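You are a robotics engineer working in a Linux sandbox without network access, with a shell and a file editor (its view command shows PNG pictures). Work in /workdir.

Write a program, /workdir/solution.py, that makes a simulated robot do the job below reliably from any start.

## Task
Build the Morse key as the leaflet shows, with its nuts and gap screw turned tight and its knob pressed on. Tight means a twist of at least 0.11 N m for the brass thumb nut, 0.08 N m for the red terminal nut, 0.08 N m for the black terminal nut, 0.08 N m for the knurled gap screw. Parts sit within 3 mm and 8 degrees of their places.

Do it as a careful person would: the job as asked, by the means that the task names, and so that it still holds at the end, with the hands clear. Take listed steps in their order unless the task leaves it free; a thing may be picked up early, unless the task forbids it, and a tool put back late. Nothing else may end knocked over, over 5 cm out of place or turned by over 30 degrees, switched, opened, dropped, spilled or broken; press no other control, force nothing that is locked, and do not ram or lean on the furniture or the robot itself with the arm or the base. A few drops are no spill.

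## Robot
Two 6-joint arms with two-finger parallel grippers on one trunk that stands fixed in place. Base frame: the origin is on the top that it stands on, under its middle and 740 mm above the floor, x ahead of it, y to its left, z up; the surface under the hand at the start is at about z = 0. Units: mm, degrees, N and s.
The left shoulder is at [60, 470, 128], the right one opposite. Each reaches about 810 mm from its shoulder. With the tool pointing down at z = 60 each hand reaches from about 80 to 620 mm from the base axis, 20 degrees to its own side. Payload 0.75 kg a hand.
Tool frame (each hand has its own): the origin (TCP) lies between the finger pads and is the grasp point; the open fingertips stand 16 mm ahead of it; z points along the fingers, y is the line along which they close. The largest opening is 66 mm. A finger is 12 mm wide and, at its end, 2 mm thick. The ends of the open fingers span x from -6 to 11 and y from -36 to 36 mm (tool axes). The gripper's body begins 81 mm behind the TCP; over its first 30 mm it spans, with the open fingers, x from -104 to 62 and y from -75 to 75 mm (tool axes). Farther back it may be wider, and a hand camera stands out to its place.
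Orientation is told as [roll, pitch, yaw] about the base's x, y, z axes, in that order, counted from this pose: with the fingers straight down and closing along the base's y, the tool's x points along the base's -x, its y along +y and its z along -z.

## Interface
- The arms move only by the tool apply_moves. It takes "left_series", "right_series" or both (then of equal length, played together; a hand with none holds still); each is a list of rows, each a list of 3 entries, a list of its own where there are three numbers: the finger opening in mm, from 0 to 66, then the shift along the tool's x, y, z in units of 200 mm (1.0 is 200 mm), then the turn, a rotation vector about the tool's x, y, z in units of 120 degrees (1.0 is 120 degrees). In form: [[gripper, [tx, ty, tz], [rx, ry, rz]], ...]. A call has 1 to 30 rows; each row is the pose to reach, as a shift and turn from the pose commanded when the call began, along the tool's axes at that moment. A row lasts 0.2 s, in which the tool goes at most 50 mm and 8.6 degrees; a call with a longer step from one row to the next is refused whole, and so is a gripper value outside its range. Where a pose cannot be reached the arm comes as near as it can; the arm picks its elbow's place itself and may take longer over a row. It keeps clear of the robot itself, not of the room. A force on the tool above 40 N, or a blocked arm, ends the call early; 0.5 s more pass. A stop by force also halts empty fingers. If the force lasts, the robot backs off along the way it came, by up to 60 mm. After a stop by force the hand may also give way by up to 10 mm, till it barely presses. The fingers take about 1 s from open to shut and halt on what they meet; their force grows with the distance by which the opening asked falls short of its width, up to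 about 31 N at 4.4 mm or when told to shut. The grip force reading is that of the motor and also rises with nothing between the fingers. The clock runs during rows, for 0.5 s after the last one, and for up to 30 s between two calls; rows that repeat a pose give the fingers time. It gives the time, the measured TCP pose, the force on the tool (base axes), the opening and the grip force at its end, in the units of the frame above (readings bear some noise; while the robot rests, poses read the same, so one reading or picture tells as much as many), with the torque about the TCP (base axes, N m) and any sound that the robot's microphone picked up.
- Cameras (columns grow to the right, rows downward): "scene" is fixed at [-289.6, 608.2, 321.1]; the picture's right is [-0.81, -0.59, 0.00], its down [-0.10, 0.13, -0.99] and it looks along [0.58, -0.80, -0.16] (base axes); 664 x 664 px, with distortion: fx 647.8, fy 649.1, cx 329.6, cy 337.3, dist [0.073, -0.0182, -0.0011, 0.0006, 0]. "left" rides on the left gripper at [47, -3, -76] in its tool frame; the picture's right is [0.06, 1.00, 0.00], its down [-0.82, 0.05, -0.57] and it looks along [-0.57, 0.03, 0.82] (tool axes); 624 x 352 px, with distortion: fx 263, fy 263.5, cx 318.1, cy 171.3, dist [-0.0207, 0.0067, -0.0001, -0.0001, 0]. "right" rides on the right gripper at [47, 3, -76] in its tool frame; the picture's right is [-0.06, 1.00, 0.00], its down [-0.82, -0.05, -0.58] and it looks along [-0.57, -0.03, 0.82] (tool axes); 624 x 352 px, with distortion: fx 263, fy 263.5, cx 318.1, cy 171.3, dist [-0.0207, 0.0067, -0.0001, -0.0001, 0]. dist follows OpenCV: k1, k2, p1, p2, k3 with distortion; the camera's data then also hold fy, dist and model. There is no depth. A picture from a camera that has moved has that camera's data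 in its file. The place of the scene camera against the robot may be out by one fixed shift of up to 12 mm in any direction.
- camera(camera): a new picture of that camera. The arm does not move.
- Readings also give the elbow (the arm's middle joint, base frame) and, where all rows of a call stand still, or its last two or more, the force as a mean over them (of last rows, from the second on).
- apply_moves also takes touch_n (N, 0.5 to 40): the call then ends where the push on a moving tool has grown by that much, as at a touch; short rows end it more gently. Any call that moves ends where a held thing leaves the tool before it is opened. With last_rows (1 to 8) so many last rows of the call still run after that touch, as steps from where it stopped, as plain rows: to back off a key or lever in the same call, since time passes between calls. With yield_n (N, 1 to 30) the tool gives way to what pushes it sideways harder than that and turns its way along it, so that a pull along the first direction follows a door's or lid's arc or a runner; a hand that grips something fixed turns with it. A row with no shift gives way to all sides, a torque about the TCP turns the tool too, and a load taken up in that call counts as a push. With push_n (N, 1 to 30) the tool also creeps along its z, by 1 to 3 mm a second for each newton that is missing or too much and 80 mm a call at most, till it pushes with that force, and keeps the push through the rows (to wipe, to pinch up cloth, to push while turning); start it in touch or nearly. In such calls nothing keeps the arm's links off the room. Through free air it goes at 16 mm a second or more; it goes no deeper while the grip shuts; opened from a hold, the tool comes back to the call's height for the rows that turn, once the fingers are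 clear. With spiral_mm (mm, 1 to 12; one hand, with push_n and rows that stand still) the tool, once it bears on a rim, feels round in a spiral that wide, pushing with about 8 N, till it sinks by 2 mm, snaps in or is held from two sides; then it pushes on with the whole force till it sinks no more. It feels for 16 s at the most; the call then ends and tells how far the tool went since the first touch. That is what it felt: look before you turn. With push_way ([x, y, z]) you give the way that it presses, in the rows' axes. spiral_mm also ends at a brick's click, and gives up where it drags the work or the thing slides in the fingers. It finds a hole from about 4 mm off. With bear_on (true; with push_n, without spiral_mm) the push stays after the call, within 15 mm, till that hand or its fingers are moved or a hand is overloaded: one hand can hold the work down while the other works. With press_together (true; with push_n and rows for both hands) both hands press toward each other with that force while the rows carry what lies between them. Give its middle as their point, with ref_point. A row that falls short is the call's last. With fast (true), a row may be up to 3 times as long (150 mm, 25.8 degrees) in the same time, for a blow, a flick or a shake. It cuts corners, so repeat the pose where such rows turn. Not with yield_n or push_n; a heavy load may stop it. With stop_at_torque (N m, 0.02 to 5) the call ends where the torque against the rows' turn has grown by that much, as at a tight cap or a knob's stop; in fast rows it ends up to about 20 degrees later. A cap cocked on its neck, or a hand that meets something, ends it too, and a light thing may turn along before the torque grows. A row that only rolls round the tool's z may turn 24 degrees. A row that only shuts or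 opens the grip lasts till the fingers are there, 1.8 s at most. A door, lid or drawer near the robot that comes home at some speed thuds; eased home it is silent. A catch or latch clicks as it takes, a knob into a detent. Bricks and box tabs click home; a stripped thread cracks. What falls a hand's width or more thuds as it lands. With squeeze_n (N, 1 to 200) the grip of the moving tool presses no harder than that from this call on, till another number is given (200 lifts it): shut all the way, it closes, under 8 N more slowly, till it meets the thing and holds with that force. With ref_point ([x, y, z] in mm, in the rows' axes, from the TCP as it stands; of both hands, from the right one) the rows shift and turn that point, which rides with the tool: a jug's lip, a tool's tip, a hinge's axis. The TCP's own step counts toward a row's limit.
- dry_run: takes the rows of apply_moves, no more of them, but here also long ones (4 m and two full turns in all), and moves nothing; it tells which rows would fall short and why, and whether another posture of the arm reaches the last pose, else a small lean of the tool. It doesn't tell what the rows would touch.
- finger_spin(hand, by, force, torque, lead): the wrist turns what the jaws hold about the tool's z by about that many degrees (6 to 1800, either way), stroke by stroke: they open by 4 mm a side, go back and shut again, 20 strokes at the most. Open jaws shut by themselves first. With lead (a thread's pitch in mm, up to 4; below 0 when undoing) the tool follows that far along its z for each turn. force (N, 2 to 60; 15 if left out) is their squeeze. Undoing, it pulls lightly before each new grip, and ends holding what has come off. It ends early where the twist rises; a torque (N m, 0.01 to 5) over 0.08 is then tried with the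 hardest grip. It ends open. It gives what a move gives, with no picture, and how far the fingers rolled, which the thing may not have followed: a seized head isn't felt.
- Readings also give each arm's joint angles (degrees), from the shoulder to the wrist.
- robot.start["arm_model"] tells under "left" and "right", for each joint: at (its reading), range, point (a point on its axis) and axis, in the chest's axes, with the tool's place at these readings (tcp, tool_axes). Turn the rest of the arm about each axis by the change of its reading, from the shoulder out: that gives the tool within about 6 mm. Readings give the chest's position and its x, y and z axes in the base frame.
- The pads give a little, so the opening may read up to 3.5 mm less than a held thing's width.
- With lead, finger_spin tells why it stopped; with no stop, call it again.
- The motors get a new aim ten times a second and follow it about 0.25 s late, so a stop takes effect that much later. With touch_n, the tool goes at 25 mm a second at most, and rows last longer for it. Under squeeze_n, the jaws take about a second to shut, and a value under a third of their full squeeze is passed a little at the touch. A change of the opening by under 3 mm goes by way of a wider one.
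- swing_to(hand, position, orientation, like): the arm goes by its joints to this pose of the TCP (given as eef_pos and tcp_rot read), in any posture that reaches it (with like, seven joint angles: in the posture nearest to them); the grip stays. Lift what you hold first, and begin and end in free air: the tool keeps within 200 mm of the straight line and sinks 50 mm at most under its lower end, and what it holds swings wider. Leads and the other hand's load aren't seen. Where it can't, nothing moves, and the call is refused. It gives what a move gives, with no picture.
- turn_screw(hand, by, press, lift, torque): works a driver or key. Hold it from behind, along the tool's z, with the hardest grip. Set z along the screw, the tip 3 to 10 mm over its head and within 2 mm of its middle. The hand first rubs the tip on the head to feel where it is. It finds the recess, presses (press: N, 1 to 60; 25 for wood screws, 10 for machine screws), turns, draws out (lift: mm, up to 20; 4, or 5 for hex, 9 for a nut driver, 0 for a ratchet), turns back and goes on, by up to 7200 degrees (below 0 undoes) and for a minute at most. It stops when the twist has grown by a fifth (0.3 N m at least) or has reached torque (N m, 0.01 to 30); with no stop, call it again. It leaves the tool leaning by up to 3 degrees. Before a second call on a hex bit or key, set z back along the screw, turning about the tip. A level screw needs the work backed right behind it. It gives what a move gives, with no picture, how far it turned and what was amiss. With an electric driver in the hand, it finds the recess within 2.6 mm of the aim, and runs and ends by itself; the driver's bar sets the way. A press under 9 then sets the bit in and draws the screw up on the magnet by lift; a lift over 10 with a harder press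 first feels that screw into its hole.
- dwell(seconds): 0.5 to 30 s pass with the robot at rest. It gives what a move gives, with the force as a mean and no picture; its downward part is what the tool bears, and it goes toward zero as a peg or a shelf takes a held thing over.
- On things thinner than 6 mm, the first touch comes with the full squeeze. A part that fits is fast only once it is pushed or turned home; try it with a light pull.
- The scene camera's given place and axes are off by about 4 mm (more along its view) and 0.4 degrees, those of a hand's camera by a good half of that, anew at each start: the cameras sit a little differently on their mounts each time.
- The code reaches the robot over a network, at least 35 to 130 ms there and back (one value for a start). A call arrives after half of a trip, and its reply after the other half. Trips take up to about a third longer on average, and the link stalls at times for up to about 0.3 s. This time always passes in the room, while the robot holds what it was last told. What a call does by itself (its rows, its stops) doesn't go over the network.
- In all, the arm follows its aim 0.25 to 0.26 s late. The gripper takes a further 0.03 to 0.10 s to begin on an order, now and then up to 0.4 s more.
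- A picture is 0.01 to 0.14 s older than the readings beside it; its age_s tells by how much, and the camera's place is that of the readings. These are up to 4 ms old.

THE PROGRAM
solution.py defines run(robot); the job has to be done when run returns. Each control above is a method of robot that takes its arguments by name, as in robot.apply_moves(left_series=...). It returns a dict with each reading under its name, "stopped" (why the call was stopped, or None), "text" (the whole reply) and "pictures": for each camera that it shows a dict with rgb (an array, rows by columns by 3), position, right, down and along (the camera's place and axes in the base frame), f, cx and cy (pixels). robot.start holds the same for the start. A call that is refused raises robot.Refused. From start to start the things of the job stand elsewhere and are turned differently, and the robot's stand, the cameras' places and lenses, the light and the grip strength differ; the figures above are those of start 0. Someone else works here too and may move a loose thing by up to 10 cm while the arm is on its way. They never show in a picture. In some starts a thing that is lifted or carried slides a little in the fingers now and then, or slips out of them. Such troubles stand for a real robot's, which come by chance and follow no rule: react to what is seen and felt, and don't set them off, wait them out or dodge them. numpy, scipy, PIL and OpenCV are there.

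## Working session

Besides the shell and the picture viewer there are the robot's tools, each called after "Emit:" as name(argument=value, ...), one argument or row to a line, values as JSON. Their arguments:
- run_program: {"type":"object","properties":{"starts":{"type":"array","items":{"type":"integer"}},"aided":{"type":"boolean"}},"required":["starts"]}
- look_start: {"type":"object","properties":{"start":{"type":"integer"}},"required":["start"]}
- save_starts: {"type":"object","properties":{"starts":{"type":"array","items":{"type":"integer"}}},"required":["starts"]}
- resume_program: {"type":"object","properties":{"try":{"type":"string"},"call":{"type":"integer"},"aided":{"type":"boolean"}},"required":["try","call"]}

Start 0 reads:
time: 0.0
left_eef_pos: [348.2, 55.2, 227.5]
left_tcp_rot: [0.8, 0.6, -0.2]
left_ft_force: [0.1, 0.9, -0.5]
left_wrist_torque: [-0.06, -0.02, -0.01]
left_finger_gap: 65.9
left_grasp_force: 0.0
left_joint angles: [55.2, 35.4, 0.0, 37.4, 0.1, 108.3, 54.9]
left_elbow: [186.5, 286.8, 336.7]
right_eef_pos: [328.9, -257.6, 284.3]
right_tcp_rot: [-0.6, 0.7, 0.2]
right_ft_force: [0.2, -0.1, 0.1]
right_wrist_torque: [0.03, -0.04, 0.03]
right_finger_gap: 66.1
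right_grasp_force: 0.1
right_joint angles: [38.3, -1.7, 0.0, 81.3, 0.0, 101.4, 38.0]
right_elbow: [102.0, -438.2, 433.3]
chest position: [-0.1, -0.2, 127.9]
chest axes: [[1.0, 0.0004, 0.0], [-0.0004, 1.0, 0.0], [0.0, 0.0, 1.0]]
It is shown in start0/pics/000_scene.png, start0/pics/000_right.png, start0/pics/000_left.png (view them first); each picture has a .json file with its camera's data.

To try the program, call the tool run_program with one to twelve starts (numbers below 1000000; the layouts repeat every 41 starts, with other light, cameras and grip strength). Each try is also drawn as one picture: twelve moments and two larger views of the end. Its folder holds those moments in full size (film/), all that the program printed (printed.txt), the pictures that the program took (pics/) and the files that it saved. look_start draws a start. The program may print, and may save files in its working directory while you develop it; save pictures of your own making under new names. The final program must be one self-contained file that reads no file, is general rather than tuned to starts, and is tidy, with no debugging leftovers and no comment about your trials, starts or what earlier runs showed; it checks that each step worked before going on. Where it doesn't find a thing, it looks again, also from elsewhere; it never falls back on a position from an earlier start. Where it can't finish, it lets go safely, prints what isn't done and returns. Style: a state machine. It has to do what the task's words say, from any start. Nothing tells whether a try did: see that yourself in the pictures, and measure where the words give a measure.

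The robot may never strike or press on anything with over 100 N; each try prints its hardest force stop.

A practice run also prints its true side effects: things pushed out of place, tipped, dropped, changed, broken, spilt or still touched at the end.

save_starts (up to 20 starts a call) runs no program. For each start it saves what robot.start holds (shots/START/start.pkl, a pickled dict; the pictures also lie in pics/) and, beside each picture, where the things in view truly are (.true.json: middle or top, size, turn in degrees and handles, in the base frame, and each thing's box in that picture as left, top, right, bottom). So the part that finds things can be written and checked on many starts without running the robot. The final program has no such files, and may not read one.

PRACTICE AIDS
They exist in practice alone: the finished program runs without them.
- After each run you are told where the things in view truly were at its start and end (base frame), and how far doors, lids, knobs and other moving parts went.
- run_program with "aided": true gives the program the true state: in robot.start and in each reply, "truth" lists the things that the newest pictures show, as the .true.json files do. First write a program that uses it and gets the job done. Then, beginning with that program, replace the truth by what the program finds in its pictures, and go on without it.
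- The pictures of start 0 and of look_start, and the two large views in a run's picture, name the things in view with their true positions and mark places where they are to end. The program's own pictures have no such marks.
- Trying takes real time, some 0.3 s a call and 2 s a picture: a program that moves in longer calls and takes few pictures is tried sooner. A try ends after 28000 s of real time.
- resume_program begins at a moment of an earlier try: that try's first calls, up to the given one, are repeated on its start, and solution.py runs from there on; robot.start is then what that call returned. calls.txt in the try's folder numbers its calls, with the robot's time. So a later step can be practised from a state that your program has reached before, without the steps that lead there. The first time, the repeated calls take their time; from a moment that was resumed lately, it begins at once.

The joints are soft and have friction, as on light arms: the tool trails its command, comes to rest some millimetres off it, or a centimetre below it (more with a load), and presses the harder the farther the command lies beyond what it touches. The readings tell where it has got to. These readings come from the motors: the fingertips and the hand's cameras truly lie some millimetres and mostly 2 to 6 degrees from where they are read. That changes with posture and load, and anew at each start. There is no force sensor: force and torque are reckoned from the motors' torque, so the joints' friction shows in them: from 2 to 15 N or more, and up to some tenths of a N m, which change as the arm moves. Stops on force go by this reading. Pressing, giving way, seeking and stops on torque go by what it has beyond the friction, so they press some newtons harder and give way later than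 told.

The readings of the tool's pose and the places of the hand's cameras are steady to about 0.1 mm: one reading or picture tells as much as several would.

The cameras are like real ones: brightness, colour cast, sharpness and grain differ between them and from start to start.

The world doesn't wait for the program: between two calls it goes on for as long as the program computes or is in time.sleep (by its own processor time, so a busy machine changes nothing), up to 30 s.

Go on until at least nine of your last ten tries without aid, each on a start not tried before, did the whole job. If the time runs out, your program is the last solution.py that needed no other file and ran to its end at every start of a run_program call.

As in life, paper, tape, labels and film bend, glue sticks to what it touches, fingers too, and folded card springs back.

```bash
cd /workdir; ls -laR . | head -100; nproc; free -g; python3 -c "import cv2, numpy, scipy; print(cv2.__version__, numpy.__version__, scipy.__version__)"
```

```text
.:
total 16
drwxr-xr-x  4 agent agent 4096 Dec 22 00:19 .
drwxr-xr-x 22 root  root  4096 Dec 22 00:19 ..
drwxr-xr-x  2 agent agent 4096 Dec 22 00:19 pics
drwxr-xr-x  3 agent agent 4096 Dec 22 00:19 start0

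./pics:
total 8
drwxr-xr-x 2 agent agent 4096 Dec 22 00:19 .
drwxr-xr-x 4 agent agent 4096 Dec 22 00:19 ..

./start0:
total 12
drwxr-xr-x 3 agent agent 4096 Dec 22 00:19 .
drwxr-xr-x 4 agent agent 4096 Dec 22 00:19 ..
drwxr-xr-x 2 agent agent 4096 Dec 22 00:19 pics

./start0/pics:
total 1092
drwxr-xr-x 2 agent agent   4096 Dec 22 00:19 .
drwxr-xr-x 3 agent agent   4096 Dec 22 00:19 ..
-rw-r--r-- 1 agent agent    274 Jan  1  1970 000_left.json
-rw-r--r-- 1 agent agent 283297 Jan  1  1970 000_left.png
-rw-r--r-- 1 agent agent    278 Jan  1  1970 000_right.json
-rw-r--r-- 1 agent agent 290593 Jan  1  1970 000_right.png
-rw-r--r-- 1 agent agent    275 Jan  1  1970 000_scene.json
-rw-r--r-- 1 agent agent 516252 Jan  1  1970 000_scene.png
2
               total        used        free      shared  buff/cache   available
Mem:               3           0           3           0           0           3
Swap:              0           0           0
4.12.0 2.3.5 1.16.1
```

View /workdir/start0/pics/000_scene.png

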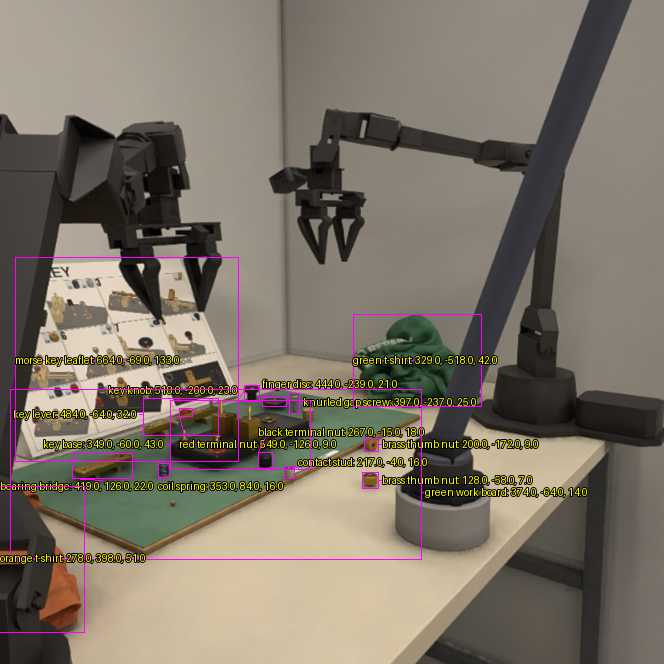

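View /workdir/start0/pics/000_right.png

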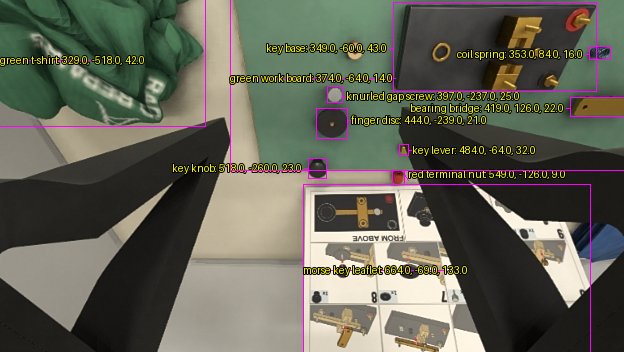

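View /workdir/start0/pics/000_left.png

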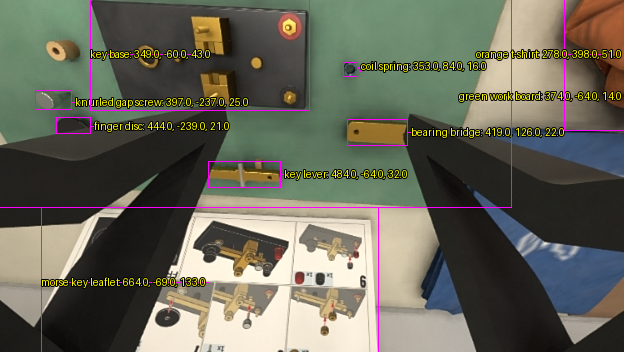

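Emit:
save_starts(
  starts=[0,1,2,3,4,5,6,7,8,9,10,11,12,13,14,15,16,17,18,19],
)

```text
shots/0: start.pkl, pics/000_scene.true.json, pics/000_right.true.json, pics/000_left.true.json
shots/1: start.pkl, pics/000_scene.true.json, pics/000_right.true.json, pics/000_left.true.json
shots/2: start.pkl, pics/000_scene.true.json, pics/000_right.true.json, pics/000_left.true.json
shots/3: start.pkl, pics/000_scene.true.json, pics/000_right.true.json, pics/000_left.true.json
shots/4: start.pkl, pics/000_scene.true.json, pics/000_right.true.json, pics/000_left.true.json
shots/5: start.pkl, pics/000_scene.true.json, pics/000_right.true.json, pics/000_left.true.json
shots/6: start.pkl, pics/000_scene.true.json, pics/000_right.true.json, pics/000_left.true.json
shots/7: start.pkl, pics/000_scene.true.json, pics/000_right.true.json, pics/000_left.true.json
shots/8: start.pkl, pics/000_scene.true.json, pics/000_right.true.json, pics/000_left.true.json
shots/9: start.pkl, pics/000_scene.true.json, pics/000_right.true.json, pics/000_left.true.json
shots/10: start.pkl, pics/000_scene.true.json, pics/000_right.true.json, pics/000_left.true.json
shots/11: start.pkl, pics/000_scene.true.json, pics/000_right.true.json, pics/000_left.true.json
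shots/12: start.pkl, pics/000_scene.true.json, pics/000_right.true.json, pics/000_left.true.json
shots/13: start.pkl, pics/000_scene.true.json, pics/000_right.true.json, pics/000_left.true.json
shots/14: start.pkl, pics/000_scene.true.json, pics/000_right.true.json, pics/000_left.true.json
shots/15: start.pkl, pics/000_scene.true.json, pics/000_right.true.json, pics/000_left.true.json
shots/16: start.pkl, pics/000_scene.true.json, pics/000_right.true.json, pics/000_left.true.json
shots/17: start.pkl, pics/000_scene.true.json, pics/000_right.true.json, pics/000_left.true.json
shots/18: start.pkl, pics/000_scene.true.json, pics/000_right.true.json, pics/000_left.true.json
shots/19: start.pkl, pics/000_scene.true.json, pics/000_right.true.json, pics/000_left.true.json
```

```bash
cd /workdir; cat start0/pics/*.json; ls -R shots | head -30; cat shots/0/pics/*scene.true.json
```

```text
{"position": [302.4, 50.9, 303.7], "right": [-0.0547, 0.9984, 0.0125], "down": [0.8237, 0.0381, 0.5657], "along": [0.5643, 0.0413, -0.8245], "f": 263.0, "cx": 318.1, "cy": 171.3, "fy": 263.5, "dist": [-0.0207, 0.0067, -0.0001, -0.0001, 0], "model": "radial", "age_s": 0.037}{"position": [283.7, -253.8, 360.2], "right": [0.0563, 0.9984, -0.0122], "down": [0.8239, -0.0396, 0.5653], "along": [0.5639, -0.0419, -0.8247], "f": 263.0, "cx": 318.1, "cy": 171.3, "fy": 263.5, "dist": [-0.0207, 0.0067, -0.0001, -0.0001, 0], "model": "radial", "age_s": 0.036}{"position": [-289.6, 608.2, 321.1], "right": [-0.8085, -0.5884, 0.0], "down": [-0.0956, 0.1313, -0.9867], "along": [0.5806, -0.7978, -0.1624], "f": 647.8, "cx": 329.6, "cy": 337.3, "fy": 649.1, "dist": [0.073, -0.0182, -0.0011, 0.0006, 0], "model": "radial", "age_s": 0.062}shots:
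0
1
10
11
12
13
14
15
16
17
18
19
2
3
4
5
6
7
8
9

shots/0:
pics
start.pkl

shots/0/pics:
000_left.json
000_left.png
000_left.true.json
{"time_s": 0.0, "things": [{"name": "contact stud", "centre": [217.0, -4.0, 16.0], "size": [13.0, 13.0, 13.0], "yaw": -116.0, "tilt": 0, "foot_top_z": [9.0, 22.0], "box": [284, 466, 294, 478]}, {"name": "coil spring", "centre": [353.0, 84.0, 16.0], "size": [13.0, 13.0, 14.0], "yaw": -118.0, "tilt": 0, "foot_top_z": [9.0, 23.0], "box": [158, 463, 169, 477]}, {"name": "key lever", "centre": [484.0, -64.0, 32.0], "size": [146.0, 35.0, 26.0], "yaw": -90.0, "tilt": 0, "foot_top_z": [19.0, 46.0], "box": [143, 398, 218, 435]}, {"name": "bearing bridge", "centre": [419.0, 126.0, 22.0], "size": [76.0, 24.0, 7.0], "yaw": -90.0, "tilt": 0, "foot_top_z": [18.0, 25.0], "box": [72, 453, 132, 478]}, {"name": "finger disc", "centre": [444.0, -239.0, 21.0], "size": [44.0, 44.0, 4.0], "yaw": -90.0, "tilt": 0, "foot_top_z": [19.0, 23.0], "box": [262, 397, 286, 406]}, {"name": "brass thumb nut", "centre": [200.0, -172.0, 9.0], "size": [19.0, 19.0, 14.0], "yaw": 78.0, "tilt": 90, "foot_top_z": [-4.0, 21.0], "box": [364, 438, 378, 451]}, {"name": "brass thumb nut", "centre": [128.0, -58.0, 7.0], "size": [19.0, 19.0, 14.0], "yaw": 174.0, "tilt": 0, "foot_top_z": [0.0, 14.0], "box": [362, 472, 378, 488]}, {"name": "knurled gap screw", "centre": [397.0, -237.0, 25.0], "size": [17.0, 17.0, 32.0], "yaw": -43.0, "tilt": 0, "foot_top_z": [9.0, 41.0], "box": [289, 393, 299, 413]}, {"name": "key knob", "centre": [518.0, -260.0, 23.0], "size": [28.0, 28.0, 28.0], "yaw": -104.0, "tilt": 0, "foot_top_z": [9.0, 37.0], "box": [244, 385, 259, 401]}, {"name": "red terminal nut", "centre": [549.0, -126.0, 9.0], "size": [18.0, 18.0, 17.0], "yaw": -91.0, "tilt": 89, "foot_top_z":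 [-3.0, 20.0], "box": [179, 408, 192, 416]}, {"name": "black terminal nut", "centre": [267.0, -15.0, 18.0], "size": [18.0, 18.0, 17.0], "yaw": -167.0, "tilt": 0, "foot_top_z": [9.0, 26.0], "box": [258, 452, 272, 468]}, {"name": "key base", "centre": [349.0, -60.0, 43.0], "size": [200.0, 92.0, 67.0], "yaw": -90.0, "tilt": 0, "foot_top_z": [9.0, 76.0], "box": [170, 400, 310, 469]}, {"name": "green work board", "centre": [374.0, -64.0, 14.0], "size": [580.0, 320.0, 28.0], "yaw": -90.0, "tilt": 0, "foot_top_z": [0.0, 28.0], "box": [10, 389, 421, 559]}, {"name": "green t-shirt", "centre": [329.0, -518.0, 42.0], "corners": [[180.0, -532.0, 7.0], [356.0, -640.0, 21.0], [431.0, -506.0, 40.0], [281.0, -399.0, 5.0]], "top_z": 152.0, "box": [353, 314, 481, 406]}, {"name": "morse key leaflet", "centre": [664.0, -69.0, 133.0], "size": [420.0, 193.0, 265.0], "yaw": -89.0, "tilt": 0, "foot_top_z": [0.0, 265.0], "box": [15, 257, 238, 461]}, {"name": "orange t-shirt", "centre": [278.0, 398.0, 51.0], "corners": [[162.0, 332.0, 21.0], [307.0, 282.0, 27.0], [396.0, 409.0, 41.0], [264.0, 525.0, 5.0]], "top_z": 150.0, "box": [-12, 486, 84, 632]}]}
```

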